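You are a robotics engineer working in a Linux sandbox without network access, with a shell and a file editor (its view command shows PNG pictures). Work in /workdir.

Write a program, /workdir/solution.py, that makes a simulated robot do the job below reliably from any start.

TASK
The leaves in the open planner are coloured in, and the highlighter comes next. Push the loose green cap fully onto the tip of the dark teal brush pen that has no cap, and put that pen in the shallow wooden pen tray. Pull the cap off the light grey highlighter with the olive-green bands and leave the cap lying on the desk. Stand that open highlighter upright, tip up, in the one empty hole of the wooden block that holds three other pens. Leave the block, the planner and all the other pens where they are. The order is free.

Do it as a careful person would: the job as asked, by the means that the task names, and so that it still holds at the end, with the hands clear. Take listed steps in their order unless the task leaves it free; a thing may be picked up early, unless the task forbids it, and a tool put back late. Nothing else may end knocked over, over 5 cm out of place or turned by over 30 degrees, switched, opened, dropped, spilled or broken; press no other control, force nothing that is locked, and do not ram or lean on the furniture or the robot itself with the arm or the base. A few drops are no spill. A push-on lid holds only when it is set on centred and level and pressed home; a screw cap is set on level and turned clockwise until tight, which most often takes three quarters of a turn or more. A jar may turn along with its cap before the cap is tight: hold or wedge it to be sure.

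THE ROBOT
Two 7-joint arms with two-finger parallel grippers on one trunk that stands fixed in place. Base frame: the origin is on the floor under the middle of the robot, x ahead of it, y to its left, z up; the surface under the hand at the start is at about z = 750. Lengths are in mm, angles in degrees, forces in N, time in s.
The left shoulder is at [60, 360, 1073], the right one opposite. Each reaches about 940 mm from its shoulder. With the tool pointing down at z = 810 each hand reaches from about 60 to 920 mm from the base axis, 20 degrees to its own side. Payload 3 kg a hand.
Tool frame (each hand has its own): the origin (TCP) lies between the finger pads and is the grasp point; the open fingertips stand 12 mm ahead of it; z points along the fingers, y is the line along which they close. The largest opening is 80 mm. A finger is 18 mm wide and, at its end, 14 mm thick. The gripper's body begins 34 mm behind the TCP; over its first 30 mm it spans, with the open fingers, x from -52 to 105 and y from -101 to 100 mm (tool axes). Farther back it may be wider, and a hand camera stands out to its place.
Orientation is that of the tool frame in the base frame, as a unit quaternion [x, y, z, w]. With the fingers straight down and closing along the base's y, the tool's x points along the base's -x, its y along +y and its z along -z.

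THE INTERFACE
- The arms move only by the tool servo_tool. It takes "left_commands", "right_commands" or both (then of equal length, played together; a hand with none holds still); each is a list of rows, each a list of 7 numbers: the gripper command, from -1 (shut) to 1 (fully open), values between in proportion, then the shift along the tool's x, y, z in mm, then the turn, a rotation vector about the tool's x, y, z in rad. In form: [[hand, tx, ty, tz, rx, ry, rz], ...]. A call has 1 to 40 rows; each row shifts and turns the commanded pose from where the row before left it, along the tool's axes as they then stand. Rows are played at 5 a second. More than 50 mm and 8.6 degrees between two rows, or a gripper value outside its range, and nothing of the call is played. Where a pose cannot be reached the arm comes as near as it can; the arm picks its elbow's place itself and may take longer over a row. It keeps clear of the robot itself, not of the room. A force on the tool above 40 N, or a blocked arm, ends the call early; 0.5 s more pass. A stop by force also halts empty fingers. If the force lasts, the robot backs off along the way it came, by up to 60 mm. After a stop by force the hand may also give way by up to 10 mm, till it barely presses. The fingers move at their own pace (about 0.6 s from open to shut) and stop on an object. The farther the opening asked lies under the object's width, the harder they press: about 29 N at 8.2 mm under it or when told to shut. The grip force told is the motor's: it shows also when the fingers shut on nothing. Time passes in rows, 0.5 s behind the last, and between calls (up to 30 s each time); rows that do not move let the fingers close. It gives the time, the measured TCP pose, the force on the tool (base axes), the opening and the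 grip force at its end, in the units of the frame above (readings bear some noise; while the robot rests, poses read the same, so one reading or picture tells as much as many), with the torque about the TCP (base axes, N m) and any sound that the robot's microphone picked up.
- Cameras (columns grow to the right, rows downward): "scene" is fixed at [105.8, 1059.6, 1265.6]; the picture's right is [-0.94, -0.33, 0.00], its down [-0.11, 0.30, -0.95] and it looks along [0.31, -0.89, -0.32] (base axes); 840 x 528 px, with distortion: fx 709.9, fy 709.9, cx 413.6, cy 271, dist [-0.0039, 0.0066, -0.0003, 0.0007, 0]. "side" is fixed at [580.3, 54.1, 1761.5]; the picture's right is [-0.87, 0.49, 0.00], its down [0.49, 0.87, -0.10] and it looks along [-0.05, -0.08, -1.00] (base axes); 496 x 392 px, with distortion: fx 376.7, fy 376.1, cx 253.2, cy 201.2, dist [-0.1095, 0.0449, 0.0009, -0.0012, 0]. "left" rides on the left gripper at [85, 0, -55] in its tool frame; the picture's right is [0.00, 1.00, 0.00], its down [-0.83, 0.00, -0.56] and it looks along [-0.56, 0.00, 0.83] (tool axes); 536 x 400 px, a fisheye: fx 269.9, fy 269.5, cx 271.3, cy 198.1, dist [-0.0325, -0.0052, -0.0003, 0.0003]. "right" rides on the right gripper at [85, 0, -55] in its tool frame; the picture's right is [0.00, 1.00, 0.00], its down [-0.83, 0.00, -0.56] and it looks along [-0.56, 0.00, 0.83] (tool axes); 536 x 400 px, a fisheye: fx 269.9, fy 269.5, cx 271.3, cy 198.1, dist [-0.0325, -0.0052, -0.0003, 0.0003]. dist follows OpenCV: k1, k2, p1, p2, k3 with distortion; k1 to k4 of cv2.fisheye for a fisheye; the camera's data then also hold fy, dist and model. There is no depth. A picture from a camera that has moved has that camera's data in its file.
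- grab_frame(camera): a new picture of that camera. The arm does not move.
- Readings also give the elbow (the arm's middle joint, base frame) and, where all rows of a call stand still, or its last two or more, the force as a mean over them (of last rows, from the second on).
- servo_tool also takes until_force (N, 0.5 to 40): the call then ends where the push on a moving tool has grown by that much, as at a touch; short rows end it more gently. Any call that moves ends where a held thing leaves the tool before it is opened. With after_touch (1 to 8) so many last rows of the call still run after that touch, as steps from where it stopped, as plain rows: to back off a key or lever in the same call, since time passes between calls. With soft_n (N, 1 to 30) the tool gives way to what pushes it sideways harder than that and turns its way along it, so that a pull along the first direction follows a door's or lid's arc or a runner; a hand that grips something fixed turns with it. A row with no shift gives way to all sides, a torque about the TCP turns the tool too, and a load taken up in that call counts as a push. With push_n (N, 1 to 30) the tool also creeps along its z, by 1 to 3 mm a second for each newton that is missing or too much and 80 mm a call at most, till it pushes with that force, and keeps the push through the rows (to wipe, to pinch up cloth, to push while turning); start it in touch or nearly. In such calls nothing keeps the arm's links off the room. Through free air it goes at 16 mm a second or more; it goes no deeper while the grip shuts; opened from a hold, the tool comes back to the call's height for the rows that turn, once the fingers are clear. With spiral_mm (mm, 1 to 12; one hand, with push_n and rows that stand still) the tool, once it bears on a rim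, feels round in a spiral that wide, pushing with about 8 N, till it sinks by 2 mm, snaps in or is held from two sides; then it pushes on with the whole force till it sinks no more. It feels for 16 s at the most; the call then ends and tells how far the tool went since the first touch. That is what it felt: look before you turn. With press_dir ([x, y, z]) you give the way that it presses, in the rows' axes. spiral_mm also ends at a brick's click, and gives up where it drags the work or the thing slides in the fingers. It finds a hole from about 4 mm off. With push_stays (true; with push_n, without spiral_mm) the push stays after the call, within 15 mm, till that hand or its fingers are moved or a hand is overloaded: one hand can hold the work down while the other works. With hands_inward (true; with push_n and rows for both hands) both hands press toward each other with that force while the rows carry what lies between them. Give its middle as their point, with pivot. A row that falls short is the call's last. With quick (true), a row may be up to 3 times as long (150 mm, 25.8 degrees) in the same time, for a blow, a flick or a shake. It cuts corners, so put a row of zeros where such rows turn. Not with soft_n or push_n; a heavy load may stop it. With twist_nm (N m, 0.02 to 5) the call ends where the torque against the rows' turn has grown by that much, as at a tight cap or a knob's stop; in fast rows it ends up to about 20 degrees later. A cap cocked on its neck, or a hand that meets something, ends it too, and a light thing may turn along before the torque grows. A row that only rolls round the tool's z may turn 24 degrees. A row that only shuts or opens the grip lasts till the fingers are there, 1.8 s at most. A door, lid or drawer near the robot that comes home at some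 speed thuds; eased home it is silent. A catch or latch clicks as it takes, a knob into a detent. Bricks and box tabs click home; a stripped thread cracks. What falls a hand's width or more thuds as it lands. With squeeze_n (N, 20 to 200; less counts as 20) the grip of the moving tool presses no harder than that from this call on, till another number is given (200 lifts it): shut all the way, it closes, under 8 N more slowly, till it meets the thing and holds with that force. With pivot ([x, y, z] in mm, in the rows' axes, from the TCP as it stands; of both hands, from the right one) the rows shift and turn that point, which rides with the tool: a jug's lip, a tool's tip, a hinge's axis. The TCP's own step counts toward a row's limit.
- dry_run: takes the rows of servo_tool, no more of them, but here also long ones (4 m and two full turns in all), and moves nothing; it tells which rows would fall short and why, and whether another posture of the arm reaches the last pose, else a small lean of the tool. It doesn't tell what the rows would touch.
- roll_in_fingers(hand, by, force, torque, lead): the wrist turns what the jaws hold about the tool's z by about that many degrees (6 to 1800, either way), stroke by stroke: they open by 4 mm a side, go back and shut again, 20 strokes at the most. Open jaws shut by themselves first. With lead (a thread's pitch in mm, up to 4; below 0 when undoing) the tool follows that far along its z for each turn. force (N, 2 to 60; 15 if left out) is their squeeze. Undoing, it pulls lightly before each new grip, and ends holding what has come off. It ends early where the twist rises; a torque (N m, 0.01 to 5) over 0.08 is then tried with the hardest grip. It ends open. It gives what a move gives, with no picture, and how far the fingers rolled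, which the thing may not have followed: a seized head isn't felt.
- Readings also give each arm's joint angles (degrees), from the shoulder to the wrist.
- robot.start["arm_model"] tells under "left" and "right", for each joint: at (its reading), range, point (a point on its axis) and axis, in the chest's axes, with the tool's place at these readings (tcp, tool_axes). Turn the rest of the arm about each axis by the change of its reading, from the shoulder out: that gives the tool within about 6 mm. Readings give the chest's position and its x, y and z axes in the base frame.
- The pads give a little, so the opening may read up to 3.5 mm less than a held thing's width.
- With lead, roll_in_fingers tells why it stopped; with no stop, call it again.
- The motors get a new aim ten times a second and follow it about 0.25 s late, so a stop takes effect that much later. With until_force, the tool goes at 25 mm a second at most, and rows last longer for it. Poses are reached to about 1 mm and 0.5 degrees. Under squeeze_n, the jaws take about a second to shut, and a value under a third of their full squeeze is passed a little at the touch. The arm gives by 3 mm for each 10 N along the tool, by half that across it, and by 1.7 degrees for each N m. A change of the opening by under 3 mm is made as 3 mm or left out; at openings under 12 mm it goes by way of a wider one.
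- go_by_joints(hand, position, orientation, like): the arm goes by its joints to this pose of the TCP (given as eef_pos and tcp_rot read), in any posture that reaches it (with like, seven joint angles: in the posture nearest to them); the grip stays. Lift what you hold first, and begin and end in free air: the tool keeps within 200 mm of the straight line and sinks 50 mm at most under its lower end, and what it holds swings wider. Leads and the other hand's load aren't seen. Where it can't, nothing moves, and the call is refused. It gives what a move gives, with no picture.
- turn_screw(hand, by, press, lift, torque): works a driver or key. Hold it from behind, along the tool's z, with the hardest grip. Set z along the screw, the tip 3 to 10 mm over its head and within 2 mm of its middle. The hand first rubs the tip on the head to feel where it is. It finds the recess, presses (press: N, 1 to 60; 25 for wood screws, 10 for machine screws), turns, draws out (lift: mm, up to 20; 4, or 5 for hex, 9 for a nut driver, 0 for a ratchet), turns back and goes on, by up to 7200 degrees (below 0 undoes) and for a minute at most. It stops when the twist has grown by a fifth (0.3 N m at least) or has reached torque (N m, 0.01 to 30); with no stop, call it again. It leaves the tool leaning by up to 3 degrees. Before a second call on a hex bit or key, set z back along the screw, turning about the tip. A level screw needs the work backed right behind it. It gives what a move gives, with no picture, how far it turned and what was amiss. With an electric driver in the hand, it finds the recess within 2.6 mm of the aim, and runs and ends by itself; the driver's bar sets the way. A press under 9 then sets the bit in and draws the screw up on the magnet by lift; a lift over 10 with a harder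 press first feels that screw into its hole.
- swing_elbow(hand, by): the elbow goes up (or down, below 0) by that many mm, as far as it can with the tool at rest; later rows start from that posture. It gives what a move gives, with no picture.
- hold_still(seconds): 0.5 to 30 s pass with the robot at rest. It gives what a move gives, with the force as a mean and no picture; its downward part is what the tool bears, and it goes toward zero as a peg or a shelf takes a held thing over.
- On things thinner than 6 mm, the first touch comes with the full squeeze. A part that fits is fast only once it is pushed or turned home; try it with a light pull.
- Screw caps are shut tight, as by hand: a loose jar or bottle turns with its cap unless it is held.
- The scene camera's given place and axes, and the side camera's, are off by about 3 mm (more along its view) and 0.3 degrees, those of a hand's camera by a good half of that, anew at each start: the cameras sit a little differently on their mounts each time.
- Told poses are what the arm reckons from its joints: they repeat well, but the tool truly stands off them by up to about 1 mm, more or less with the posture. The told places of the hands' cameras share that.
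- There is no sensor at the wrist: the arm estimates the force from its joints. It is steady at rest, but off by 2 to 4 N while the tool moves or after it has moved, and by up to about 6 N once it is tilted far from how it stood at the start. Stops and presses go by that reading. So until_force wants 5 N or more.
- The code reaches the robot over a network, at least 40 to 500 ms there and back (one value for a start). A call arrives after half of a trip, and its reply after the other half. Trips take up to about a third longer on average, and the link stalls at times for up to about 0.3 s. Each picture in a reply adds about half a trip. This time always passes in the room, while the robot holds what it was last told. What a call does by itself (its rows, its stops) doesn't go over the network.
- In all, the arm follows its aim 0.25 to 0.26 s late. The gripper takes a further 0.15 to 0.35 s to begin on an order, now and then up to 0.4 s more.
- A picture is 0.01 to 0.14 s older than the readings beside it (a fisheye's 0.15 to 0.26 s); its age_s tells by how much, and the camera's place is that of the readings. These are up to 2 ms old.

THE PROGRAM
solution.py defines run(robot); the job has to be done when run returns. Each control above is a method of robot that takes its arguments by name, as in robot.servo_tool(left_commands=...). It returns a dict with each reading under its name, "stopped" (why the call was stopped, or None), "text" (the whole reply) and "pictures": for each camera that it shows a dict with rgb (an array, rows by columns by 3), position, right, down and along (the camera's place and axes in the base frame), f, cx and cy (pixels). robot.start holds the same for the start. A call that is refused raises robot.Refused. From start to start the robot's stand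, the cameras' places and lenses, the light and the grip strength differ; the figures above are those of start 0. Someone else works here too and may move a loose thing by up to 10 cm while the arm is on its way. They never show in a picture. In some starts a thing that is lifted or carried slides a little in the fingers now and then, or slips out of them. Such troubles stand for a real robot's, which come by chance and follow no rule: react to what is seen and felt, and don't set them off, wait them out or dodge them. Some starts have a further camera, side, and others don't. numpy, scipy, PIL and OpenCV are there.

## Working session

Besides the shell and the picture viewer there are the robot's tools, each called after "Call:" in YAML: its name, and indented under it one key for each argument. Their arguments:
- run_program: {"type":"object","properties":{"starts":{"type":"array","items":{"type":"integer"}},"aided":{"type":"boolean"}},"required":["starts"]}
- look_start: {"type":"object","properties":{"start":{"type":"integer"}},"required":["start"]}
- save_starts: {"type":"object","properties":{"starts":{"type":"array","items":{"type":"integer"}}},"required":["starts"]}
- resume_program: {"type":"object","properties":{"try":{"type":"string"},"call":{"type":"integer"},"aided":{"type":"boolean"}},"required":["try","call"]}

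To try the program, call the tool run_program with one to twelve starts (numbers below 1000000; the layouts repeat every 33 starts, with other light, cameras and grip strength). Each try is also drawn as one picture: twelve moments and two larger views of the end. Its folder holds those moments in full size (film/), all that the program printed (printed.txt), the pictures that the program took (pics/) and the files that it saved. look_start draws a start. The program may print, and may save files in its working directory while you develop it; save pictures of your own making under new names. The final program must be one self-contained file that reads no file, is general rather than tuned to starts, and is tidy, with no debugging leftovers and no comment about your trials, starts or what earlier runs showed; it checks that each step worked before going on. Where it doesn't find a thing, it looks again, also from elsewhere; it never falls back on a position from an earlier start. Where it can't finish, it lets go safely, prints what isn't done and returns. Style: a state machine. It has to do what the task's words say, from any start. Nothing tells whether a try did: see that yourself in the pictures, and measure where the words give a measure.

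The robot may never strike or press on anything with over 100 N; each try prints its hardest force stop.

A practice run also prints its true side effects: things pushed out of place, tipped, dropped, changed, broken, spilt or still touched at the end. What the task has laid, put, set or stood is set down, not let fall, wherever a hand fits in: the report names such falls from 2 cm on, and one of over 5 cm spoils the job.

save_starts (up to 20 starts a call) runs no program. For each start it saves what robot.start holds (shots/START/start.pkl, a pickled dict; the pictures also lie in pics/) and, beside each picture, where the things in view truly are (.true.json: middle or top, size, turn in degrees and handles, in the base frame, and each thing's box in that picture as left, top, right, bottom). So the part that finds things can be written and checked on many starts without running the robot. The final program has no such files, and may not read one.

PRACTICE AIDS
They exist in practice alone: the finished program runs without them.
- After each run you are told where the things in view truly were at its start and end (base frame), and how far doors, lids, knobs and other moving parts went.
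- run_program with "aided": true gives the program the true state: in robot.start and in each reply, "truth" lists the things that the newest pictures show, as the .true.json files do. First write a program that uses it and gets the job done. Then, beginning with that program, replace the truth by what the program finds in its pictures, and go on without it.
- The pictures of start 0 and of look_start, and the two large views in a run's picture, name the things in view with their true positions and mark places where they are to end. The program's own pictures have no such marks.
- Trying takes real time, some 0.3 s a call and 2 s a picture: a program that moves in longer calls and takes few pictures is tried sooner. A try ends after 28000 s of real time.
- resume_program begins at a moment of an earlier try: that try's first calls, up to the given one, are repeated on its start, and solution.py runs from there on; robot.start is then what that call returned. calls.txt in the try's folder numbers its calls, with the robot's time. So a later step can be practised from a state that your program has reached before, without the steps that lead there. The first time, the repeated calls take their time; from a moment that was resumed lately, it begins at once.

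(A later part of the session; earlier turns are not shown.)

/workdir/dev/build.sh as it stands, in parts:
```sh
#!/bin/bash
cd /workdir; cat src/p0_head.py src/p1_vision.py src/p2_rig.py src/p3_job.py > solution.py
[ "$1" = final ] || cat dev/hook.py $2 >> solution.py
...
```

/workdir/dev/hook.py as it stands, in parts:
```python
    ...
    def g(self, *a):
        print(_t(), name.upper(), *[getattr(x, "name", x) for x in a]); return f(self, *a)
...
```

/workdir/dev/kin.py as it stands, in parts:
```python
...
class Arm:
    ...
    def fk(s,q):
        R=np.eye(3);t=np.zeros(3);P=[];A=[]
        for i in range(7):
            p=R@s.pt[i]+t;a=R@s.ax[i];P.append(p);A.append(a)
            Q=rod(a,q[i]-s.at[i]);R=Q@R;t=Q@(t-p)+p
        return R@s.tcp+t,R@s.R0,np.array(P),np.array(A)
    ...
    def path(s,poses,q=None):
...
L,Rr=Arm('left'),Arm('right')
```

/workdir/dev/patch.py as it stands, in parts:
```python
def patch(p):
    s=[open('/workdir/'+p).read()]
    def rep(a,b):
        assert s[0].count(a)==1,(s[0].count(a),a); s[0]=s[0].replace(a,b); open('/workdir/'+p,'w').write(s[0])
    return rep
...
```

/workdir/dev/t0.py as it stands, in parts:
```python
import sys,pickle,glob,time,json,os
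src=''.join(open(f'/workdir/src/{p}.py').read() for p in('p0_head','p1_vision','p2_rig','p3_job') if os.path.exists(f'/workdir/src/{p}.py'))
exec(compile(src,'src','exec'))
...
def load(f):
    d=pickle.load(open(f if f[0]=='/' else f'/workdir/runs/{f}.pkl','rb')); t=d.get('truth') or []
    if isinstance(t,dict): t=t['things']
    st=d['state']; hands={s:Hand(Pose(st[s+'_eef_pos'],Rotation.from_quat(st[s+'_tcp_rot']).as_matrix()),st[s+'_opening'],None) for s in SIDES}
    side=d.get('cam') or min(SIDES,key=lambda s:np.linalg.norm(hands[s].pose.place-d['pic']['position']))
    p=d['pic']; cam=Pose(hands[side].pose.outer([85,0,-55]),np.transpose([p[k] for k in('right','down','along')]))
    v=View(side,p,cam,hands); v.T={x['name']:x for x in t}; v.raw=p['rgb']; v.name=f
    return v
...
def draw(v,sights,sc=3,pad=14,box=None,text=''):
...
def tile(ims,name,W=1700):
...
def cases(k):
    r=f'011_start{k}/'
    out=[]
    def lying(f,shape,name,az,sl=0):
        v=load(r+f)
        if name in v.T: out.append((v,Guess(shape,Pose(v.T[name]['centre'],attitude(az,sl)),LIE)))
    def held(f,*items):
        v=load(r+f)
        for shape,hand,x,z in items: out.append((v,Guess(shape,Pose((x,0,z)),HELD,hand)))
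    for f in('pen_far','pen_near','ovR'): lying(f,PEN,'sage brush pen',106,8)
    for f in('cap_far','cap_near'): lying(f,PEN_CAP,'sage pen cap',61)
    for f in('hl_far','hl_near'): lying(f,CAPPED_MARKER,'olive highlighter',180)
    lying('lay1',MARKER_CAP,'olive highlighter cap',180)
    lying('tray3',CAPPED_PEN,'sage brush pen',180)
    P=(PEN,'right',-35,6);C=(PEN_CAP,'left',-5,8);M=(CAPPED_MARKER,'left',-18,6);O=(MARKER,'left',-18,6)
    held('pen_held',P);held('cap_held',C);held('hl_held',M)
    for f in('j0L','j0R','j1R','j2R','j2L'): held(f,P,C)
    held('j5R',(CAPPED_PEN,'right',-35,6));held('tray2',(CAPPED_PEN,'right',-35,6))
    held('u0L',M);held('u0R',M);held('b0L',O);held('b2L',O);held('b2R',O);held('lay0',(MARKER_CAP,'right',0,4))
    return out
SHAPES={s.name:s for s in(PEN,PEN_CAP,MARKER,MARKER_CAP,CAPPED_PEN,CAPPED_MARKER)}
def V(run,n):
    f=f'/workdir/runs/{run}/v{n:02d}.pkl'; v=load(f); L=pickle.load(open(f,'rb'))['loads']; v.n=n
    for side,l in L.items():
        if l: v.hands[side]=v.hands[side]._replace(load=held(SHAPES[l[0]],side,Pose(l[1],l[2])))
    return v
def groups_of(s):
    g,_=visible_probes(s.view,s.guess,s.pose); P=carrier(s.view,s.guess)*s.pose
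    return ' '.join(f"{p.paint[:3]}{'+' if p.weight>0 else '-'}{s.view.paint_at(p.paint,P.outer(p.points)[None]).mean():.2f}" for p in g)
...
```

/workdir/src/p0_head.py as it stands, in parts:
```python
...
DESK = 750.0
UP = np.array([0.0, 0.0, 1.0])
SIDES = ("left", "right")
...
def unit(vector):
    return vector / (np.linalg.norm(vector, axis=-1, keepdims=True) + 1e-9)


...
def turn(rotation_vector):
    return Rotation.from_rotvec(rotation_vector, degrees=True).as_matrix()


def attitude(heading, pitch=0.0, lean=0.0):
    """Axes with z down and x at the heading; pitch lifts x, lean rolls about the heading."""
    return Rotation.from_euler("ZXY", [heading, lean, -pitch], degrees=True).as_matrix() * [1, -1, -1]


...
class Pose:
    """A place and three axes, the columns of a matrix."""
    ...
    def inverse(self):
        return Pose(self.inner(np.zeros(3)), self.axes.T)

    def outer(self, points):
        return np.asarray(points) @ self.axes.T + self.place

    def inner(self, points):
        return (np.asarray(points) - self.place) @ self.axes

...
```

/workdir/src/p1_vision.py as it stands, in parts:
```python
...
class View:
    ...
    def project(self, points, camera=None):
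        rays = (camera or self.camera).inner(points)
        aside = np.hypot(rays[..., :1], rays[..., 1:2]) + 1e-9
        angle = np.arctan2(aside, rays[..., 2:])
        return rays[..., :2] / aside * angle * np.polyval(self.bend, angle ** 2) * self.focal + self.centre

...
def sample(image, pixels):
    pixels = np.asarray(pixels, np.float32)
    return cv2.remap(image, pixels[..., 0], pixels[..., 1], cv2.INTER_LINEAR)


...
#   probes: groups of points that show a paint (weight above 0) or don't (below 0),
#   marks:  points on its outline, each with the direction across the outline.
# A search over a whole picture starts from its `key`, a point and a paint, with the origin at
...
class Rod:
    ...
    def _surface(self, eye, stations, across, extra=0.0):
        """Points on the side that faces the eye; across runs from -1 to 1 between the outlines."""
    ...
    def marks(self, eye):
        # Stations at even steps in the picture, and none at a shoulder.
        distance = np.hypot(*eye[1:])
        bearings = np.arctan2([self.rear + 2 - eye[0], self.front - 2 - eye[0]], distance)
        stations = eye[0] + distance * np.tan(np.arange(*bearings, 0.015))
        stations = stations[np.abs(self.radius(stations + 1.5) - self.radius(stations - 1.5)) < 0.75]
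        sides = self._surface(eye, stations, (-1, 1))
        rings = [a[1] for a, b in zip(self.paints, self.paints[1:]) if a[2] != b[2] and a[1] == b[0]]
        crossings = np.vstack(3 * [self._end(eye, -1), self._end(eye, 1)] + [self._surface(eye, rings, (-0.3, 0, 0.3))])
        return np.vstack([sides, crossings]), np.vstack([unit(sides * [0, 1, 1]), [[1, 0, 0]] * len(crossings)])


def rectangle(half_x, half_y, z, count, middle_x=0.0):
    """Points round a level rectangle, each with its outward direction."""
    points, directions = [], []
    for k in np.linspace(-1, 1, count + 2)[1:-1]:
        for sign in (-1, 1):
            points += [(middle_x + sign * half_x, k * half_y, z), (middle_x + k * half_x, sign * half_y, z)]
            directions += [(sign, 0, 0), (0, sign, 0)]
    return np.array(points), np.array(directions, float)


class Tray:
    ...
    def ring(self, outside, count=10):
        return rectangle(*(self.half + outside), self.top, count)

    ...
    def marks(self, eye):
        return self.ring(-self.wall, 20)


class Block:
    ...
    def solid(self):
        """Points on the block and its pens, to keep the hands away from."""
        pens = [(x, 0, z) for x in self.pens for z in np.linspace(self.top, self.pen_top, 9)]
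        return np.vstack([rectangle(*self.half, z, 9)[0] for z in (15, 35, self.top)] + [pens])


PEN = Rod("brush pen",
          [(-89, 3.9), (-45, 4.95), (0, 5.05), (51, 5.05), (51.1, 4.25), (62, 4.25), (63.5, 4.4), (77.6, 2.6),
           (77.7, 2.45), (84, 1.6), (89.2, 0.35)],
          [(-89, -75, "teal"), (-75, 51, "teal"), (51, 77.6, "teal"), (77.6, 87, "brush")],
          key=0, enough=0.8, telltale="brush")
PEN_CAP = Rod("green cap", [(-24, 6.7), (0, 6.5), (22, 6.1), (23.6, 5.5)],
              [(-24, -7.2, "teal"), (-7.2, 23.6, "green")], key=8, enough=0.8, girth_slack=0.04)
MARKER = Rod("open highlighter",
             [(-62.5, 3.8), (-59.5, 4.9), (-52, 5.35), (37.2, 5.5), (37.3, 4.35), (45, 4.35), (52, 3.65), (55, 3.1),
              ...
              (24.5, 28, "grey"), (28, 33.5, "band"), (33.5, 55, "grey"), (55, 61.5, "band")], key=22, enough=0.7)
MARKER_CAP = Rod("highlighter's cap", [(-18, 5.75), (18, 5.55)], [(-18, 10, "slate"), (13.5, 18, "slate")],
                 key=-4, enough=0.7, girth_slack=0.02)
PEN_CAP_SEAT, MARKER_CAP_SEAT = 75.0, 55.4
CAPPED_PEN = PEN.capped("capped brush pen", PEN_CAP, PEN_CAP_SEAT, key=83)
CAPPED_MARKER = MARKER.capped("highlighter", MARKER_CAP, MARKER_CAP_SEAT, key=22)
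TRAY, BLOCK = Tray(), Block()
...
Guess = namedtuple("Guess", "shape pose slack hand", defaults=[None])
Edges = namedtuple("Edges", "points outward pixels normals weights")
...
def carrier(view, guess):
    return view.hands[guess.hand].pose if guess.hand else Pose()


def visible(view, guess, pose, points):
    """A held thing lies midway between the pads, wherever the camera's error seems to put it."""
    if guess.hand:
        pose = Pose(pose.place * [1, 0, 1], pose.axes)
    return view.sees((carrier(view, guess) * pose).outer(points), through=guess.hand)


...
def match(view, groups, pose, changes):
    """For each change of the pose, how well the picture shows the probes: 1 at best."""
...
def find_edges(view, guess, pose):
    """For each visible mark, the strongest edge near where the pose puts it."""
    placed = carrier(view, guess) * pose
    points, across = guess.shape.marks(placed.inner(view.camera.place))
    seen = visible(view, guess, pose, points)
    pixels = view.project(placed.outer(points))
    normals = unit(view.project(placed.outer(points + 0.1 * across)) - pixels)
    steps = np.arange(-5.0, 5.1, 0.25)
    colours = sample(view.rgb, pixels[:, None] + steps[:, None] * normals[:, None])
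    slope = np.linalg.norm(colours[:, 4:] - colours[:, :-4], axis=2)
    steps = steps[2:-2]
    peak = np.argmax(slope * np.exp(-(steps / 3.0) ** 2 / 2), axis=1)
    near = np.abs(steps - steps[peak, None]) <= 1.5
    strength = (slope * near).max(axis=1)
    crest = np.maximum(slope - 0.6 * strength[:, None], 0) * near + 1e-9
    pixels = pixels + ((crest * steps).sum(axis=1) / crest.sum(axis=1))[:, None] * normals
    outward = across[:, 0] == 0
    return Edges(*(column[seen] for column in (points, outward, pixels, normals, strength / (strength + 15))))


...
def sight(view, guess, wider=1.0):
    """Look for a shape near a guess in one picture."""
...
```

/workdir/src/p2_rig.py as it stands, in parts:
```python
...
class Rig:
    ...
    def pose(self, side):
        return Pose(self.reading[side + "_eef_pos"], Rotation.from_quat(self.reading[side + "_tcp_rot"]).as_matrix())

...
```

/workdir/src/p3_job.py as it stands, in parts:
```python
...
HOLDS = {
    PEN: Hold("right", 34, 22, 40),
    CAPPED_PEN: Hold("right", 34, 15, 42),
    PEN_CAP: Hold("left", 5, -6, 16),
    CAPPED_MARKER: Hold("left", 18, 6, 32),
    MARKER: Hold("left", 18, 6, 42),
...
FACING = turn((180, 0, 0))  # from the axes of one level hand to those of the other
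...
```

```bash
cd /workdir && cat dev/kin.py dev/k1.py dev/mock.py dev/x_rig.py | head -200; sed -n '36,52p' runs/019_start9/calls.txt | cut -c1-200
```

```text
import numpy as np,pickle
from scipy.spatial.transform import Rotation as Rot
from lib0 import frame,down,unit
D=pickle.load(open('/workdir/shots/0/start.pkl','rb'))
CH=np.array([0,0,1073.])
def rod(a,t):
    K=np.array([[0,-a[2],a[1]],[a[2],0,-a[0]],[-a[1],a[0],0]]);return np.eye(3)+np.sin(t)*K+(1-np.cos(t))*K@K
class Arm:
    def __init__(s,h):
        m=D['arm_model'][h]; s.at=np.radians(m['at']); s.rng=np.radians(m['range']); s.pt=np.array(m['point'])+CH; s.ax=np.array([unit(a) for a in m['axis']]); s.tcp=np.array(m['tcp'])+CH; s.R0=np.array(m['tool_axes']).T
    def fk(s,q):
        R=np.eye(3);t=np.zeros(3);P=[];A=[]
        for i in range(7):
            p=R@s.pt[i]+t;a=R@s.ax[i];P.append(p);A.append(a)
            Q=rod(a,q[i]-s.at[i]);R=Q@R;t=Q@(t-p)+p
        return R@s.tcp+t,R@s.R0,np.array(P),np.array(A)
    def ik(s,p,R,q,it=60):
        q=q.copy();mid=s.rng.mean(1);half=np.ptp(s.rng,axis=1)/2
        for k in range(it):
            pp,RR,P,A=s.fk(q);e=np.r_[(p-pp)/300,Rot.from_matrix(R@RR.T).as_rotvec()]
            J=np.vstack([np.cross(A,pp-P).T/300,A.T]);Ji=J.T@np.linalg.inv(J@J.T+1e-3*np.eye(6))
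            g=-((q-mid)/half)**7*0.3
            dq=Ji@e+(np.eye(7)-Ji@J)@g*(k<it-4);q=np.clip(q+dq*min(1,.2/max(1e-9,abs(dq).max())),s.rng[:,0],s.rng[:,1])
        return q,np.linalg.norm(e[:3])*300,np.degrees(np.linalg.norm(e[3:]))
    def path(s,poses,q=None):
        q=s.at.copy() if q is None else q
        for p,R in poses:
            p0,R0,_,_=s.fk(q);rv=Rot.from_matrix(R0.T@R).as_rotvec()
            for f in np.linspace(0,1,13)[1:]:
                q,e,a=s.ik(p0+f*(np.array(p)-p0),R0@Rot.from_rotvec(f*rv).as_matrix(),q,10 if f<1 else 30)
        P=s.fk(q)[2]
        print('   q',np.round(np.degrees(q)),'err',round(e,1),round(a,1),'elbow',np.round(P[3]),'wrist',np.round(P[4]))
        return q
L,Rr=Arm('left'),Arm('right')
from kin import *
np.set_printoptions(suppress=True,linewidth=150)
print(np.degrees(L.rng).round().tolist(), np.degrees(Rr.rng).round().tolist())
p,R,P,A=L.fk(L.at); print(np.round((P-p)@R)); print(np.round(A@R,2))
def level(az,roll=0,pitch=0):
    a=np.radians(az);t=np.radians(pitch)
    return frame([np.cos(a)*np.cos(t),np.sin(a)*np.cos(t),-np.sin(t)],[0,0,1])@Rot.from_rotvec([0,0,np.radians(roll)]).as_matrix()
for spot in ([650,-130],[640,-230],[590,-280]):
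  print(spot)
  for az in (60,75,90):
    print(' R az',az,end=''); Rr.path([([800,-104,800],down(103)),([650,-250,950],down(az)),([*spot,950],level(az,0,45)),([*spot,875],level(az))])
  for az in (285,300,315):
    print(' L up az',az,end='');L.path([([720,50,800],down(241)),([650,50,1000],down(az-90)),([650,50,1000],down(az)),([spot[0],spot[1]+80,1000],level(az,0,45)),([*spot,930],level(az))])
    print(' L dn az',az,end='');L.path([([720,50,800],down(241)),([650,50,1000],down(az-180)),([spot[0],spot[1]+80,1000],level(az,180,45)),([*spot,930],level(az,180))])
import pickle,json,numpy as np,sys,os,runpy
from scipy.spatial.transform import Rotation as Rot
class Mock:
    class Refused(Exception): pass
    def __init__(s,k=0):
        s.start=pickle.load(open(f'/workdir/shots/{k}/start.pkl','rb'));s.st=dict(s.start)
        tr=[]
        for c in('scene','left','right','side'):
            f=f'/workdir/shots/{k}/pics/000_{c}.true.json'
            if os.path.exists(f):
                t=json.load(open(f)); tr+=t['things'] if isinstance(t,dict) else t
        s.start['truth']=tr
    def servo_tool(s,**kw):
        for h in('left','right'):
            rows=kw.get(h+'_commands')
            if not rows: continue
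            assert 1<=len(rows)<=40
            p=np.array(s.st[h+'_eef_pos'],float);R=Rot.from_quat(s.st[h+'_tcp_rot']).as_matrix()
            for r in rows:
                assert -1<=r[0]<=1 and np.linalg.norm(r[1:4])<=50 and np.degrees(np.linalg.norm(r[4:]))<=8.6,r
                p=p+R@r[1:4];R=R@Rot.from_rotvec(r[4:]).as_matrix()
            s.st[h+'_eef_pos']=list(p);s.st[h+'_tcp_rot']=list(Rot.from_matrix(R).as_quat());s.st[h+'_opening']=max(10,rows[-1][0]*40+40)
        return dict(s.st,stopped=None,text='',pictures={})
    def grab_frame(s,camera): return dict(pictures={camera:s.start['pictures'][camera]},text='')
os.makedirs('/tmp/mock',exist_ok=True);f=os.path.abspath(sys.argv[1]);os.chdir('/tmp/mock')
runpy.run_path(f)['run'](Mock())
def _rig(robot):
    rig=Rig.__new__(Rig); rig.robot,rig.reading=robot,robot.start
    rig.grips={s:(WIDE if robot.start[s+"_finger_force"]<5 else SHUT) for s in SIDES}; rig.loads=dict.fromkeys(SIDES); rig.dropped,rig.sounds={}, ""
    rig.mounts={s:Pose((85,0,-55),np.transpose([[0,1,0],[-0.829,0,-0.559],[-0.559,0,0.829]])) for s in SIDES}; _R[0]=rig
    return rig
36 88.1 s grab_frame
37 89.9 s servo_tool
38 93.8 s servo_tool
39 98.0 s servo_tool
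40 100.5 s servo_tool
41 105.4 s servo_tool
42 109.5 s servo_tool
43 113.4 s servo_tool
44 113.6 s grab_frame
45 115.3 s servo_tool
46 119.0 s servo_tool
47 123.3 s servo_tool
48 125.7 s servo_tool
49 130.6 s servo_tool
50 134.7 s servo_tool
51 138.6 s servo_tool
52 140.5 s servo_tool
```

```bash
cd /workdir && python3 - <<'E'
import json,glob
T={}
for f in glob.glob('/workdir/shots/0/pics/*.true.json'):
    t=json.load(open(f)); t=t['things'] if isinstance(t,dict) else t
    for x in t: T[x['name']]=x
for n,x in T.items(): print(n,x.get('centre'),x.get('size'),x.get('yaw'),x.get('foot_top_z'))
E
```

```text
sage brush pen [818.0, -104.0, 767.0] [10.0, 10.0, 179.0] 13.0 [747.0, 787.0]
pen tray None [240.0, 198.0] -90.0 None
olive highlighter [468.0, 100.0, 756.0] [11.0, 11.0, 124.0] -90.0 [750.0, 761.0]
marker stand's hole None [14.0, 14.0] 90.0 None
blush highlighter cap [571.0, 230.0, 872.0] [14.0, 11.0, 36.0] -180.0 [854.0, 890.0]
sepia fineliner cap [571.0, 204.0, 872.0] [14.0, 11.0, 36.0] -180.0 [854.0, 890.0]
black fineliner cap [571.0, 178.0, 872.0] [14.0, 11.0, 36.0] -180.0 [854.0, 890.0]
mist pen cap [572.0, -147.0, 761.0] [14.0, 12.0, 48.0] -90.0 [755.0, 767.0]
brick pen cap [570.0, -167.0, 761.0] [14.0, 12.0, 48.0] -90.0 [755.0, 767.0]
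cocoa pen cap [571.0, -126.0, 761.0] [14.0, 12.0, 48.0] -90.0 [755.0, 767.0]
sky pen cap [570.0, -106.0, 761.0] [14.0, 12.0, 48.0] -90.0 [755.0, 767.0]
plum pen cap [572.0, -85.0, 761.0] [14.0, 12.0, 48.0] -90.0 [755.0, 767.0]
mist brush pen [497.0, -147.0, 760.0] [10.0, 10.0, 179.0] -90.0 [755.0, 766.0]
coral pen cap [571.0, -65.0, 761.0] [14.0, 12.0, 48.0] -90.0 [755.0, 767.0]
cocoa brush pen [496.0, -126.0, 760.0] [10.0, 10.0, 179.0] -90.0 [755.0, 766.0]
brick brush pen [495.0, -167.0, 760.0] [10.0, 10.0, 179.0] -90.0 [755.0, 766.0]
```

View /workdir/start0/pics/000_side.png

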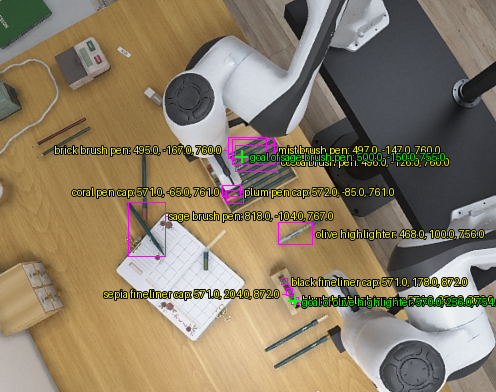

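```bash
cd /workdir && cat > dev/clear.py <<'E'
exec(open('/workdir/dev/t0.py').read())
sys.path.insert(0,'/workdir/dev')
import kin
ARM={'left':kin.L,'right':kin.Rr}
def cyl_dist(p,a,b,r):
    u=unit(b-a);L=np.linalg.norm(b-a);s=(p-a)@u;rad=np.linalg.norm(p-a-s[:,None]*u,axis=1)-r;ax=np.maximum(-s,s-L)
    return np.where((rad<0)&(ax<0),np.maximum(rad,ax),np.hypot(np.maximum(rad,0),np.maximum(ax,0)))
def box_dist(p,pose,lo,hi):
    q=pose.inner(p);d=np.maximum(np.array(lo)-q,q-np.array(hi));return np.where((d<0).all(1),d.max(1),np.linalg.norm(np.maximum(d,0),axis=1))
def parts(side,q):
    p,R,P,A=ARM[side].fk(q);z=R[:,2]
    w=P[4]; fore=unit(P[4]-P[3]); a5=A[4]*np.sign(A[4]@fore)
    return Pose(p,R),dict(j7=(p-100*z,p-292*z,45),j6=(w-130*A[5],w+56*A[5],55),j6b=(w-56*A[5],w+130*A[5],55),fore=(w-300*a5,w-60*a5,62))
def gaps(side,q,pts):
    tool,C=parts(side,q)
    d={k:cyl_dist(pts,*c).min() for k,c in C.items()}
    d['hand']=box_dist(pts,tool,(-52,-101,-100),(105,100,-34)).min()
    return {k:int(x) for k,x in d.items()}
def block_pts(x,y):
    B=Pose((x,y,DESK),turn(90*UP)); s=BLOCK.solid(); pens=np.array([(a+dx,dy,z) for a in BLOCK.pens for dx in(-6,6) for dy in(-6,6) for z in np.linspace(58,140,9)])
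    return B.outer(np.vstack([s,pens]))
STANDS={'00':(570,217),'50':(520,217),'55':(520,167)}
E
python3 - <<'E'
exec(open('/workdir/dev/clear.py').read())
p,R,P,A=kin.L.fk(kin.L.at); print(np.round((P-p)@R)); print(np.round(A@R,2)); print(np.degrees(kin.L.rng).round().tolist(), np.degrees(kin.Rr.rng).round().tolist())
for run,st in (('019_start27','50'),('019_start34','55'),('019_start9','00')):
    for n in range(1,60):
        f=f'/workdir/runs/{run}/v{n:02d}.pkl'
        if not os.path.exists(f): break
        s=pickle.load(open(f,'rb'))['state']
        for side in SIDES:
            q=np.radians(s[side+'_joint angles']); g=gaps(side,q,block_pts(*STANDS[st]))
            if min(g.values())<70: print(run,n,side,s[side+'_eef_pos'],g,np.round(np.degrees(q)))
E
```

```text
[[ 438.   84.  -18.]
 [ 438.   84.  -18.]
 [ 527.   91. -322.]
 [ 449.   76. -345.]
 [  87.   14. -207.]
 [  87.   14. -207.]
 [   0.    0. -100.]]
[[ 0.   -0.    1.  ]
 [-0.08  1.    0.  ]
 [-0.28 -0.02  0.96]
 [-0.18  0.98 -0.03]
 [ 0.83  0.13 -0.54]
 [-0.16  0.99 -0.  ]
 [-0.    0.   -1.  ]]
[[-164.0, 164.0], [-99.0, 99.0], [-164.0, 164.0], [6.0, 174.0], [-164.0, 164.0], [-33.0, 179.0], [-209.0, 119.0]] [[-164.0, 164.0], [-99.0, 99.0], [-164.0, 164.0], [6.0, 174.0], [-164.0, 164.0], [-33.0, 179.0], [-209.0, 119.0]]
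019_start27 14 left [607.0, -94.1, 916.4] {'j7': -2, 'j6': 64, 'j6b': 64, 'fore': 128, 'hand': 172} [ 17.  39.  13. 108. 119.  64.  24.]
019_start27 15 left [607.0, -94.1, 916.4] {'j7': -2, 'j6': 64, 'j6b': 64, 'fore': 128, 'hand': 172} [ 17.  39.  13. 108. 119.  64.  24.]
019_start27 16 left [627.5, -124.7, 960.9] {'j7': 48, 'j6': 112, 'j6b': 107, 'fore': 161, 'hand': 209} [ 19.  37.  14. 103. 118.  58.  29.]
019_start27 17 left [627.5, -124.7, 960.9] {'j7': 48, 'j6': 112, 'j6b': 107, 'fore': 161, 'hand': 209} [ 19.  37.  14. 103. 118.  58.  29.]
019_start27 23 left [401.8, 98.0, 815.7] {'j7': 94, 'j6': 144, 'j6b': 108, 'fore': 238, 'hand': 60} [ 24.  13.  11. 150.  -9.  17.  44.]
019_start27 24 left [402.2, 99.1, 786.8] {'j7': 88, 'j6': 123, 'j6b': 81, 'fore': 209, 'hand': 44} [ 26.  18.   9. 149. -12.  14.  46.]
019_start27 25 left [402.8, 99.1, 807.1] {'j7': 89, 'j6': 137, 'j6b': 99, 'fore': 228, 'hand': 52} [ 24.  14.  12. 150. -10.  16.  44.]
019_start27 26 left [629.6, -122.5, 876.9] {'j7': 58, 'j6': 44, 'j6b': 34, 'fore': 73, 'hand': 184} [ 14.  52.  18.  92. 103.  65.  31.]
019_start27 27 left [629.6, -122.5, 876.9] {'j7': 58, 'j6': 44, 'j6b': 34, 'fore': 73, 'hand': 184} [ 14.  52.  18.  92. 103.  65.  31.]
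019_start27 28 left [629.1, -122.4, 876.7] {'j7': 58, 'j6': 44, 'j6b': 34, 'fore': 74, 'hand': 184} [ 14.  52.  18.  93. 103.  65.  30.]
019_start27 33 left [518.4, 263.5, 930.1] {'j7': 119, 'j6': 210, 'j6b': 210, 'fore': 245, 'hand': 62} [-17.  24.   2. 132.  76.  95.  24.]
019_start27 34 left [518.4, 263.5, 930.1] {'j7': 119, 'j6': 210, 'j6b': 210, 'fore': 245, 'hand': 62} [-17.  24.   2. 132.  76.  95.  24.]
019_start27 35 left [519.6, 262.4, 892.3] {'j7': 97, 'j6': 194, 'j6b': 194, 'fore': 220, 'hand': 39} [-17.  30.   2. 129.  76.  94.  20.]
019_start27 36 left [519.6, 262.4, 892.3] {'j7': 97, 'j6': 194, 'j6b': 194, 'fore': 220, 'hand': 39} [-17.  30.   2. 129.  76.  94.  20.]
019_start34 14 left [607.7, -93.7, 917.6] {'j7': 0, 'j6': 44, 'j6b': 44, 'fore': 132, 'hand': 126} [ 18.  38.  12. 109. 120.  63.  24.]
019_start34 15 left [607.7, -93.7, 917.6] {'j7': 0, 'j6': 44, 'j6b': 44, 'fore': 132, 'hand': 126} [ 18.  38.  12. 109. 120.  63.  24.]
019_start34 16 left [628.1, -120.6, 965.6] {'j7': 49, 'j6': 88, 'j6b': 77, 'fore': 161, 'hand': 158} [ 19.  36.  13. 103. 119.  59.  30.]
019_start34 17 left [628.1, -120.6, 965.6] {'j7': 49, 'j6': 88, 'j6b': 77, 'fore': 161, 'hand': 158} [ 19.  36.  13. 103. 119.  59.  30.]
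019_start34 23 left [401.4, 49.3, 817.1] {'j7': 94, 'j6': 140, 'j6b': 102, 'fore': 234, 'hand': 62} [ 29.  16.  12. 144. -10.  20.  50.]
019_start34 24 left [401.4, 50.7, 788.3] {'j7': 87, 'j6': 119, 'j6b': 76, 'fore': 207, 'hand': 45} [ 30.  21.  10. 143. -12.  17.  51.]
019_start34 25 left [401.3, 50.2, 806.4] {'j7': 90, 'j6': 132, 'j6b': 92, 'fore': 224, 'hand': 54} [ 29.  18.  12. 144. -10.  19.  50.]
019_start34 26 left [628.9, -121.9, 876.8] {'j7': 57, 'j6': 25, 'j6b': -13, 'fore': 72, 'hand': 134} [ 17.  51.  14.  93. 106.  67.  31.]
019_start34 27 left [628.9, -121.9, 876.8] {'j7': 57, 'j6': 25, 'j6b': -13, 'fore': 72, 'hand': 134} [ 17.  51.  14.  93. 106.  67.  31.]
019_start34 28 left [628.8, -122.0, 876.8] {'j7': 57, 'j6': 25, 'j6b': -13, 'fore': 72, 'hand': 134} [ 17.  51.  14.  93. 106.  67.  31.]
019_start34 33 left [520.2, 214.5, 931.5] {'j7': 121, 'j6': 210, 'j6b': 210, 'fore': 250, 'hand': 62} [-10.  23.   2. 134.  82.  92.  24.]
019_start34 34 left [520.2, 214.5, 931.5] {'j7': 121, 'j6': 210, 'j6b': 210, 'fore': 250, 'hand': 62} [-10.  23.   2. 134.  82.  92.  24.]
019_start34 35 left [519.3, 212.1, 893.8] {'j7': 99, 'j6': 194, 'j6b': 194, 'fore': 225, 'hand': 41} [ -9.  28.   2. 132.  82.  91.  20.]
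019_start34 36 left [519.3, 212.1, 893.8] {'j7': 99, 'j6': 194, 'j6b': 194, 'fore': 225, 'hand': 41} [ -9.  28.   2. 132.  82.  91.  20.]
019_start9 49 left [451.8, 100.7, 819.6] {'j7': 90, 'j6': 150, 'j6b': 119, 'fore': 248, 'hand': 58} [ 24.  16.   8. 142.  -4.  23.  36.]
019_start9 50 left [451.9, 101.1, 790.5] {'j7': 87, 'j6': 134, 'j6b': 97, 'fore': 222, 'hand': 45} [ 26.  21.   7. 142.  -7.  18.  38.]
019_start9 51 left [452.1, 101.3, 807.1] {'j7': 87, 'j6': 143, 'j6b': 109, 'fore': 237, 'hand': 53} [ 25.  18.   7. 142.  -6.  20.  37.]
019_start9 52 left [678.0, -90.3, 875.9] {'j7': 57, 'j6': 18, 'j6b': 0, 'fore': 62, 'hand': 151} [ 15.  55.  11.  85. 102.  70.  36.]
019_start9 53 left [678.0, -90.3, 875.9] {'j7': 57, 'j6': 18, 'j6b': 0, 'fore': 62, 'hand': 151} [ 15.  55.  11.  85. 102.  70.  36.]
019_start9 54 left [678.0, -90.4, 876.0] {'j7': 57, 'j6': 18, 'j6b': 0, 'fore': 62, 'hand': 151} [ 15.  55.  11.  85. 102.  70.  36.]
```

```bash
cd /workdir && cat > dev/c2.py <<'E'
exec(open('/workdir/dev/clear.py').read())
def poses(spot,hr,skew,hu):
    pen=Pose(np.r_[spot,DESK]-PEN.rear*UP,attitude(hr,90)); S=turn((180+skew,0,0))
    capin=Pose((-4,0,7.5)); out={}
    for n,(d,b,a) in dict(appr=(-10,130,0),low60=(38,60,16),low=(38,32,16),home=(34,0,0)).items():
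        out[n]=pen*Pose(axes=S)*Pose((PEN.front-PEN_CAP.rear-d,a,-b))*capin.inverse()
    up=Pose(np.r_[spot,DESK+108],attitude(hu,90)); out['uncap']=up*Pose((-18,0,7.5)).inverse()
    R={'pen':pen*Pose((-34,0,7.5)).inverse(),'unc':up*Pose((MARKER_CAP_SEAT,0,5),FACING)}
    return out,R
q0=np.radians([17,39,13,108,119,64,24]); 
s=pickle.load(open('/workdir/runs/019_start27/v14.pkl','rb'))['state']; qr=np.radians(s['right_joint angles']); print(np.degrees(qr))
for spot,hr,skew,hu in [((630,-130),70,30,270),((660,-210),70,30,270),((660,-210),60,30,270),((660,-210),60,30,280),((640,-230),60,30,275),((660,-180),55,30,270),((640,-200),55,30,270),((630,-280),65,30,275),((640,-260),70,30,280)]:
    L,R=poses(spot,hr,skew,hu); print(spot,hr,hu)
    for n,p in L.items():
        q,e,a=kin.L.ik(p.place,p.axes,q0,80)
        G=[gaps('left',q,block_pts(*xy)) for xy in STANDS.values()]
        print('   %-6s'%n,np.round(np.degrees(q)),round(e,1),[(min(g,key=g.get),min(g.values())) for g in G])
    for n,p in R.items():
        q,e,a=kin.Rr.ik(p.place,p.axes,qr,80); print('   %-6s'%n,np.round(np.degrees(q)),round(e,1))
E
python3 dev/c2.py
```

```text
[ 12.2  35.5  -7.5 122.9 115.4  83.3  21.3]
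(630, -130) 70 270
   appr   [ -0.  28.  21. 120. 110.  68.  27.] 0.0 [('j7', 31), ('j7', 40), ('hand', 37)]
   low60  [ -0.  40.  29. 112. 112.  59.  20.] 0.0 [('j7', -16), ('j7', -5), ('j7', -2)]
   low    [  0.  43.  32. 107. 112.  55.  20.] 0.0 [('j7', -16), ('j7', -2), ('j7', -2)]
   home   [  3.  48.  33. 100. 110.  51.  22.] 0.0 [('j7', 7), ('j7', 21), ('j7', 16)]
   uncap  [ 10.  54.  23.  92. 100.  62.  30.] 0.0 [('j7', 9), ('j6b', 34), ('j6b', -13)]
   pen    [ -2.  36.   7. 122. 111.  78.  19.] 0.0
   unc    [  6.  37.  -5. 112.  93.  91.  31.] 0.0
(660, -210) 70 270
   appr   [  2.  38.  28. 106. 110.  57.  28.] 0.0 [('j7', 31), ('j7', 51), ('j7', 53)]
   low60  [  4.  51.  35.  95. 110.  49.  22.] 0.0 [('j7', 31), ('j7', 41), ('j7', 18)]
   low    [  7.  54.  36.  90. 109.  46.  23.] 0.0 [('j7', 59), ('j7', 69), ('j7', 27)]
   home   [ 11.  58.  35.  81. 106.  43.  28.] 0.0 [('j7', 91), ('j7', 103), ('j7', 62)]
   uncap  [19. 64. 22. 72. 99. 56. 38.] 0.0 [('j7', 89), ('fore', 105), ('j6b', 62)]
   pen    [ -4.  38.  -1. 117. 104.  84.  24.] 0.0
   unc    [  1.  41.  -9. 105.  89.  98.  34.] 0.0
(660, -210) 60 270
   appr   [ 7. 42. 20. 97. 98. 66. 39.] 0.0 [('j6b', 40), ('j6b', 29), ('j6b', 23)]
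   low60  [ 11.  52.  24.  89. 100.  59.  35.] 0.0 [('j7', 36), ('j6b', 58), ('j6b', 13)]
   low    [13. 54. 25. 85. 99. 57. 36.] 0.0 [('j7', 58), ('j6b', 85), ('j6b', 37)]
   home   [17. 59. 24. 76. 98. 55. 40.] 0.0 [('j7', 93), ('j6b', 113), ('j6b', 64)]
   uncap  [19. 64. 22. 72. 99. 56. 38.] 0.0 [('j7', 89), ('fore', 105), ('j6b', 62)]
   pen    [ -9.  36.   7. 123. 113.  77.  18.] 0.0
   unc    [  1.  41.  -9. 105.  89.  98.  34.] 0.0
(660, -210) 60 280
   appr   [ 7. 42. 20. 97. 98. 66. 39.] 0.0 [('j6b', 40), ('j6b', 29), ('j6b', 23)]
   low60  [ 11.  52.  24.  89. 100.  59.  35.] 0.0 [('j7', 36), ('j6b', 58), ('j6b', 13)]
   low    [13. 54. 25. 85. 99. 57. 36.] 0.0 [('j7', 58), ('j6b', 85), ('j6b', 37)]
   home   [17. 59. 24. 76. 98. 55. 40.] 0.0 [('j7', 93), ('j6b', 113), ('j6b', 64)]
   uncap  [ 13.  64.  33.  78. 106.  45.  26.] 0.0 [('j7', 81), ('j7', 96), ('j7', 58)]
   pen    [ -9.  36.   7. 123. 113.  77.  18.] 0.0
   unc    [  2.  47. -10.  95.  82. 105.  36.] 0.0
(640, -230) 60 275
   appr   [  7.  41.  22.  99. 100.  64.  37.] 0.0 [('j7', 54), ('j6b', 42), ('j6b', 25)]
   low60  [ 11.  51.  26.  91. 101.  57.  33.] 0.0 [('j7', 43), ('j7', 71), ('j6b', 38)]
   low    [ 14.  54.  27.  86. 101.  54.  33.] 0.0 [('j7', 71), ('j7', 90), ('j7', 60)]
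   home   [18. 58. 26. 77. 99. 52. 38.] 0.0 [('j7', 105), ('j7', 126), ('j6b', 87)]
   uncap  [ 17.  63.  30.  76. 104.  48.  30.] 0.0 [('j7', 97), ('j7', 111), ('j7', 71)]
   pen    [ -9.  34.   3. 126. 112.  80.  18.] 0.0
   unc    [  1.  42. -12. 104.  84. 103.  33.] 0.0
(660, -180) 55 270
   appr   [ 7. 44. 15. 93. 92. 74. 43.] 0.0 [('j6b', 12), ('j6b', 42), ('j6b', 40)]
   low60  [11. 51. 19. 89. 95. 68. 39.] 0.0 [('j6b', 24), ('j6b', 12), ('j6b', 0)]
   low    [13. 53. 20. 86. 95. 65. 39.] 0.0 [('j6b', 48), ('j6b', 38), ('j6b', 0)]
   home   [16. 57. 20. 77. 94. 63. 43.] 0.0 [('j6b', 75), ('j6b', 70), ('j6b', 21)]
   uncap  [15. 61. 22. 78. 98. 58. 36.] 0.0 [('j7', 65), ('j6b', 82), ('j6b', 32)]
   pen    [-14.  36.  17. 125. 121.  71.  13.] 0.0
   unc    [  3.  41.  -7. 105.  90.  95.  34.] 0.0
(640, -200) 55 270
   appr   [ 8. 42. 16. 96. 94. 72. 41.] 0.0 [('j6b', 22), ('j6b', 30), ('j6b', 27)]
   low60  [12. 50. 20. 91. 96. 65. 37.] 0.0 [('j7', 40), ('j6b', 33), ('j6b', -4)]
   low    [14. 52. 22. 88. 97. 63. 37.] 0.0 [('j7', 52), ('j6b', 60), ('j6b', 13)]
   home   [17. 56. 22. 79. 96. 60. 41.] 0.0 [('j7', 86), ('j6b', 91), ('j6b', 41)]
   uncap  [ 16.  61.  25.  79. 100.  56.  34.] 0.0 [('j7', 73), ('j7', 98), ('j6b', 52)]
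   pen    [-13.  33.  13. 129. 120.  74.  13.] 0.0
   unc    [  3.  39.  -9. 109.  89.  97.  32.] 0.0
(630, -280) 65 275
   appr   [  7.  43.  30.  99. 107.  54.  30.] 0.0 [('j7', 41), ('j7', 62), ('j7', 56)]
   low60  [ 12.  55.  35.  88. 107.  46.  26.] 0.0 [('j7', 95), ('j7', 100), ('j7', 52)]
   low    [ 15.  58.  35.  82. 106.  44.  27.] 0.0 [('j7', 123), ('j7', 128), ('j7', 79)]
   home   [ 21.  63.  32.  71. 103.  42.  33.] 0.0 [('j7', 155), ('j7', 162), ('j7', 114)]
   uncap  [ 23.  68.  30.  67. 104.  45.  32.] 0.0 [('j7', 145), ('fore', 144), ('j7', 107)]
   pen    [ -7.  35.  -6. 124. 104.  89.  21.] 0.0
   unc    [ -2.  42. -15. 104.  81. 108.  32.] 0.0
(640, -260) 70 280
   appr   [  3.  41.  34. 104. 113.  51.  25.] 0.0 [('j7', 32), ('j7', 42), ('j7', 40)]
   low60  [  7.  55.  40.  91. 112.  43.  19.] 0.0 [('j7', 77), ('j7', 85), ('j7', 36)]
   low    [ 10.  58.  40.  85. 110.  40.  20.] 0.0 [('j7', 105), ('j7', 113), ('j7', 64)]
   home   [ 16.  62.  38.  75. 107.  38.  26.] 0.0 [('j7', 137), ('j7', 145), ('j7', 97)]
   uncap  [ 18.  67.  35.  72. 108.  41.  25.] 0.0 [('j7', 126), ('j7', 135), ('j7', 89)]
   pen    [ -5.  37.  -6. 120. 101.  89.  23.] 0.0
   unc    [ -1.  45. -13.  98.  79. 109.  34.] 0.0
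```

```bash
cd /workdir && cp -r src src_019 && cat dev/patch.py && cat > dev/ev1.py <<'E'
# errors of single-view sightings against the truth, over saved runs
import sys
SRC=sys.argv[1]
exec(open('/workdir/dev/t0.py').read().replace('/workdir/src/','/workdir/%s/'%SRC))
import re,collections
N={"brush pen": "sage brush pen", "capped brush pen": "sage brush pen", "green cap": "sage pen cap", "highlighter": "olive highlighter","open highlighter": "olive highlighter", "highlighter's cap": "olive highlighter cap"}
E=collections.defaultdict(list)
for run in sys.argv[2:]:
    for line in open(f'/workdir/runs/{run}/printed.txt'):
        m=re.match(r"\s+see\s+v(\d+)([lr]) ([a-z' ]+?)(\*?)\s+([\d.]+)/([\d.]+) \[(.*?)\] az(\S+) el(\S+)",line)
        if not m or m[3] not in N or float(m[5])<0.6: continue
        v=V(run,int(m[1])); shape=SHAPES[m[3]]; t=v.T.get(N[m[3]])
        if not t: continue
        if m[4]:
            side=HOLDS[shape].side; g=v.hands[side].load
            if not g: continue
            g=g._replace(shape=shape)
        else:
            if abs(float(m[9]))>45: continue
            g=Guess(shape,Pose(np.array(m[7].split(),float)+[1,1,0],attitude(float(m[8]),float(m[9]))),shape.slack)
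        s=sight(v,g); P=carrier(v,g)*s.pose; e=(P.place-t['centre'])@P.axes
        E[m[3]+m[4]+(' own' if m[4] and v.side==g.hand else ' other' if m[4] else '')].append(np.r_[e,s.score])
for k,e in sorted(E.items()):
    e=np.array(e); print('%-26s n%3d mean'%(k,len(e)),e.mean(0),'sd',e.std(0),'max',np.abs(e[:,:3]).max(0),'min',round(e[:,3].min(),2))
E
R="019_start25 019_start27 019_start28 019_start29 019_start30 019_start31 019_start32 019_start34 019_start35"
python3 - <<'E'
exec(open('/workdir/dev/patch.py').read())
rep=patch('src/p1_vision.py')
rep('''#   marks:  points on its outline, each with the direction across the outline.''','''#   marks:  points on its outline, each with the directions across and along the outline.''')
rep('''        return np.vstack([sides, crossings]), np.vstack([unit(sides * [0, 1, 1]), [[1, 0, 0]] * len(crossings)])
''','''        ahead = self._surface(eye, stations + 1, (-1, 1)) - sides
        sideways = np.cross([1, 0, 0], unit(eye * [0, 1, 1]))
        return (np.vstack([sides, crossings]), np.vstack([unit(sides * [0, 1, 1]), [[1, 0, 0]] * len(crossings)]),
                np.vstack([ahead, [sideways] * len(crossings)]))
''')
rep('''    """Points round a level rectangle, each with its outward direction."""''','''    """Points round a level rectangle, each with the directions out of it and along its side."""''')
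rep('''    return np.array(points), np.array(directions, float)
''','''    return np.array(points), np.array(directions, float), np.cross(UP, directions)
''')
rep('''    points, across = guess.shape.marks(placed.inner(view.camera.place))
    seen = visible(view, guess, pose, points)
    pixels = view.project(placed.outer(points))
    normals = unit(view.project(placed.outer(points + 0.1 * across)) - pixels)
    steps = np.arange(-5.0, 5.1, 0.25)
    colours = sample(view.rgb, pixels[:, None] + steps[:, None] * normals[:, None])
''','''    points, across, along = guess.shape.marks(placed.inner(view.camera.place))
    seen, outward = visible(view, guess, pose, points), across[:, 0] == 0
    pixels, beside, ahead = (view.project(placed.outer(points + step)) for step in (0, across, along))
    tangents = unit(ahead - pixels)
    normals = beside - pixels - ((beside - pixels) * tangents).sum(axis=1, keepdims=True) * tangents
    # The search goes 5 pixels either way, and at least 3 mm for an end or a ring.
    strides = unit(normals) * np.maximum(0.6 * np.linalg.norm(normals, axis=1) * ~outward, 1)[:, None]
    steps = np.arange(-5.0, 5.1, 0.25)
    colours = sample(view.rgb, pixels[:, None] + steps[:, None] * strides[:, None])
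''')
rep('''[:, None] * normals
    outward = across[:, 0] == 0
    return Edges(*(column[seen] for column in (points, outward, pixels, normals, strength / (strength + 15))))''','''[:, None] * strides
    return Edges(*(column[seen] for column in (points, outward, pixels, unit(normals), strength / (strength + 15))))''')
E
(python3 dev/ev1.py src_019 $R > /tmp/e0.txt &  python3 dev/ev1.py src $R > /tmp/e1.txt; wait); cat /tmp/e0.txt; echo; cat /tmp/e1.txt
```

```text
def patch(p):
    s=[open('/workdir/'+p).read()]
    def rep(a,b):
        assert s[0].count(a)==1,(s[0].count(a),a); s[0]=s[0].replace(a,b); open('/workdir/'+p,'w').write(s[0])
    return rep
def between(p,a,b):
    s=open('/workdir/'+p).read(); i=s.index(a); return s[i:s.index(b,i)]
brush pen                  n 27 mean [-0.46 -0.17  3.86  0.9 ] sd [1.72 1.47 3.09 0.05] max [4.51 2.77 9.43] min 0.8
brush pen* other           n 18 mean [ 0.33  0.42 -0.24  0.93] sd [1.95 0.98 1.64 0.03] max [3.65 2.23 3.46] min 0.86
brush pen* own             n 36 mean [ 0.23 -0.18  0.29  0.97] sd [1.22 1.63 0.97 0.02] max [3.4  2.64 1.83] min 0.93
capped brush pen           n  9 mean [ 2.47 -0.57 -0.79  0.92] sd [1.41 1.04 3.96 0.02] max [4.16 2.1  6.19] min 0.9
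capped brush pen* own      n 18 mean [-0.97 -0.05  1.42  0.86] sd [2.83 1.38 1.48 0.05] max [7.86 2.29 4.43] min 0.77
green cap                  n 27 mean [ 0.05 -0.8   1.7   0.97] sd [1.73 0.91 2.36 0.01] max [3.19 2.18 4.89] min 0.95
green cap* other           n 18 mean [ 0.82 -0.11  0.06  0.9 ] sd [2.09 0.98 2.38 0.08] max [5.79 1.68 5.46] min 0.73
green cap* own             n 27 mean [ 1.35 -0.2   0.58  0.91] sd [2.47 0.95 2.23 0.05] max [7.06 2.41 5.27] min 0.79
highlighter                n 27 mean [ 1.22 -0.53  1.76  0.91] sd [1.67 0.58 2.75 0.02] max [3.14 1.46 9.47] min 0.85
highlighter's cap          n  9 mean [ 1.01 -0.5  -2.08  0.93] sd [1.35 1.13 2.07 0.03] max [3.97 2.66 6.03] min 0.88
highlighter's cap* own     n  9 mean [ 0.41  0.82 -0.02  0.91] sd [0.77 1.17 1.36 0.03] max [2.23 3.12 2.12] min 0.87
highlighter* other         n 10 mean [ 0.37  0.67 -0.47  0.67] sd [1.08 1.53 1.26 0.05] max [2.66 2.76 2.62] min 0.6
highlighter* own           n 19 mean [ 0.68 -0.2   0.5   0.87] sd [2.39 0.73 2.19 0.08] max [5.65 1.32 4.58] min 0.54
open highlighter* other    n 18 mean [-0.71 -1.27  0.05  0.8 ] sd [1.7  0.66 1.14 0.04] max [3.75 2.4  2.21] min 0.72
open highlighter* own      n 27 mean [ 2.38 -0.05  0.64  0.78] sd [2.09 0.91 1.88 0.06] max [6.87 1.97 4.73] min 0.62

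brush pen                  n 27 mean [-0.14 -0.14  3.25  0.9 ] sd [1.6  1.48 3.45 0.05] max [4.45 2.77 9.47] min 0.8
brush pen* other           n 18 mean [ 0.31  0.53 -0.27  0.92] sd [1.83 0.99 1.59 0.05] max [3.51 2.24 3.04] min 0.75
brush pen* own             n 36 mean [ 0.15 -0.19  0.26  0.97] sd [1.29 1.63 1.55 0.02] max [3.96 2.61 3.93] min 0.92
capped brush pen           n  9 mean [ 2.31 -0.57 -0.95  0.92] sd [1.37 1.03 3.9  0.02] max [4.04 2.09 5.98] min 0.9
capped brush pen* own      n 18 mean [ 0.14 -0.04  0.53  0.88] sd [1.16 1.37 0.9  0.06] max [3.12 2.29 1.95] min 0.72
green cap                  n 27 mean [ 0.05 -0.8   1.69  0.97] sd [1.73 0.91 2.36 0.01] max [3.19 2.18 4.88] min 0.95
green cap* other           n 18 mean [ 0.84 -0.1   0.1   0.9 ] sd [2.12 0.96 2.39 0.08] max [6.22 2.02 5.98] min 0.72
green cap* own             n 27 mean [ 1.44 -0.2   0.55  0.91] sd [2.56 0.96 2.3  0.05] max [7.11 2.47 5.3 ] min 0.81
highlighter                n 27 mean [ 1.23 -0.53  1.73  0.91] sd [1.67 0.58 2.72 0.02] max [3.15 1.46 9.26] min 0.85
highlighter's cap          n  9 mean [ 1.01 -0.5  -2.09  0.93] sd [1.35 1.13 2.08 0.03] max [3.97 2.66 6.09] min 0.88
highlighter's cap* own     n  9 mean [0.27 0.82 0.08 0.91] sd [0.92 1.18 1.3  0.03] max [2.37 3.11 2.12] min 0.87
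highlighter* other         n 10 mean [ 0.36  0.67 -0.47  0.67] sd [1.08 1.52 1.26 0.05] max [2.64 2.74 2.62] min 0.6
highlighter* own           n 19 mean [ 1.05 -0.2   0.39  0.87] sd [2.28 0.72 2.31 0.08] max [5.93 1.31 4.6 ] min 0.57
open highlighter* other    n 18 mean [-0.81 -1.34  0.02  0.8 ] sd [1.76 0.62 1.15 0.04] max [3.81 2.41 2.24] min 0.72
open highlighter* own      n 27 mean [ 2.39 -0.05  0.68  0.79] sd [2.11 0.93 2.07 0.06] max [7.03 2.   5.97] min 0.62
```

```bash
cd /workdir && python3 - <<'E'
exec(open('/workdir/dev/t0.py').read())
ims=[]
for n,side in ((46,'right'),(87,'left'),(88,'left'),(90,'left'),(93,'left')):
    v=V('019_start9',n); l=v.hands[side].load
    t=[x for k,x in v.T.items() if k in ('sage brush pen' if side=='right' else 'olive highlighter',)][0]
    print(n,'true in hand',v.hands[side].pose.inner(t['centre']),t['tilt'],t['yaw'],'guess',l.pose.place,l.pose.axes[:,0])
    s=sight(v,l._replace(slack=l.slack*np.array([4,1,1,1,4,1]))); print('   ',s.pose.place,s.pose.axes[:,0],round(s.score,2),groups_of(s))
    ims.append(draw(v,[s],sc=1.0 if 0 else 1,box=(100,0,440,400),text=f'{n}'))
tile(ims,'a',1800)
E
```

```text
46 true in hand [-30.64  -0.95  29.45] 50 110.0 guess [-32.55  -0.94   9.35] [ 1.    0.   -0.01]
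    [-24.33   1.03  10.21] [ 0.9  -0.   -0.44] 0.76 edg+0.76
87 true in hand [ 2.86 -0.1  14.41] 43 -1.0 guess [-17.56   0.8    6.56] [ 1. -0. -0.]
    [2.4  0.88 3.54] [ 0.85  0.   -0.52] 0.71 edg+0.71
88 true in hand [ 2.86 -0.1  14.41] 43 -1.0 guess [-17.56   0.8    6.56] [ 1. -0. -0.]
    [-25.09   0.83   7.26] [ 0.96 -0.   -0.27] 0.15 gre+0.00 gre-0.00 ban+0.10 ban-0.05 gre+0.56 gre-0.59 ban+0.00 ban-0.00 gre-0.00 ban-0.00 edg+0.32
90 true in hand [ 3.17  0.06 14.38] 47 0.0 guess [-17.56   0.8    6.56] [ 1. -0. -0.]
    [-11.18   0.79   5.8 ] [ 0.93  0.   -0.38] 0.71 edg+0.71
93 true in hand [ 2.85  0.15 15.53] 32 -90.0 guess [-10.79   0.79   6.04] [ 0.93  0.   -0.38]
    [-16.34   2.74  13.22] [ 0.85 -0.   -0.52] 0.78 edg+0.78
```

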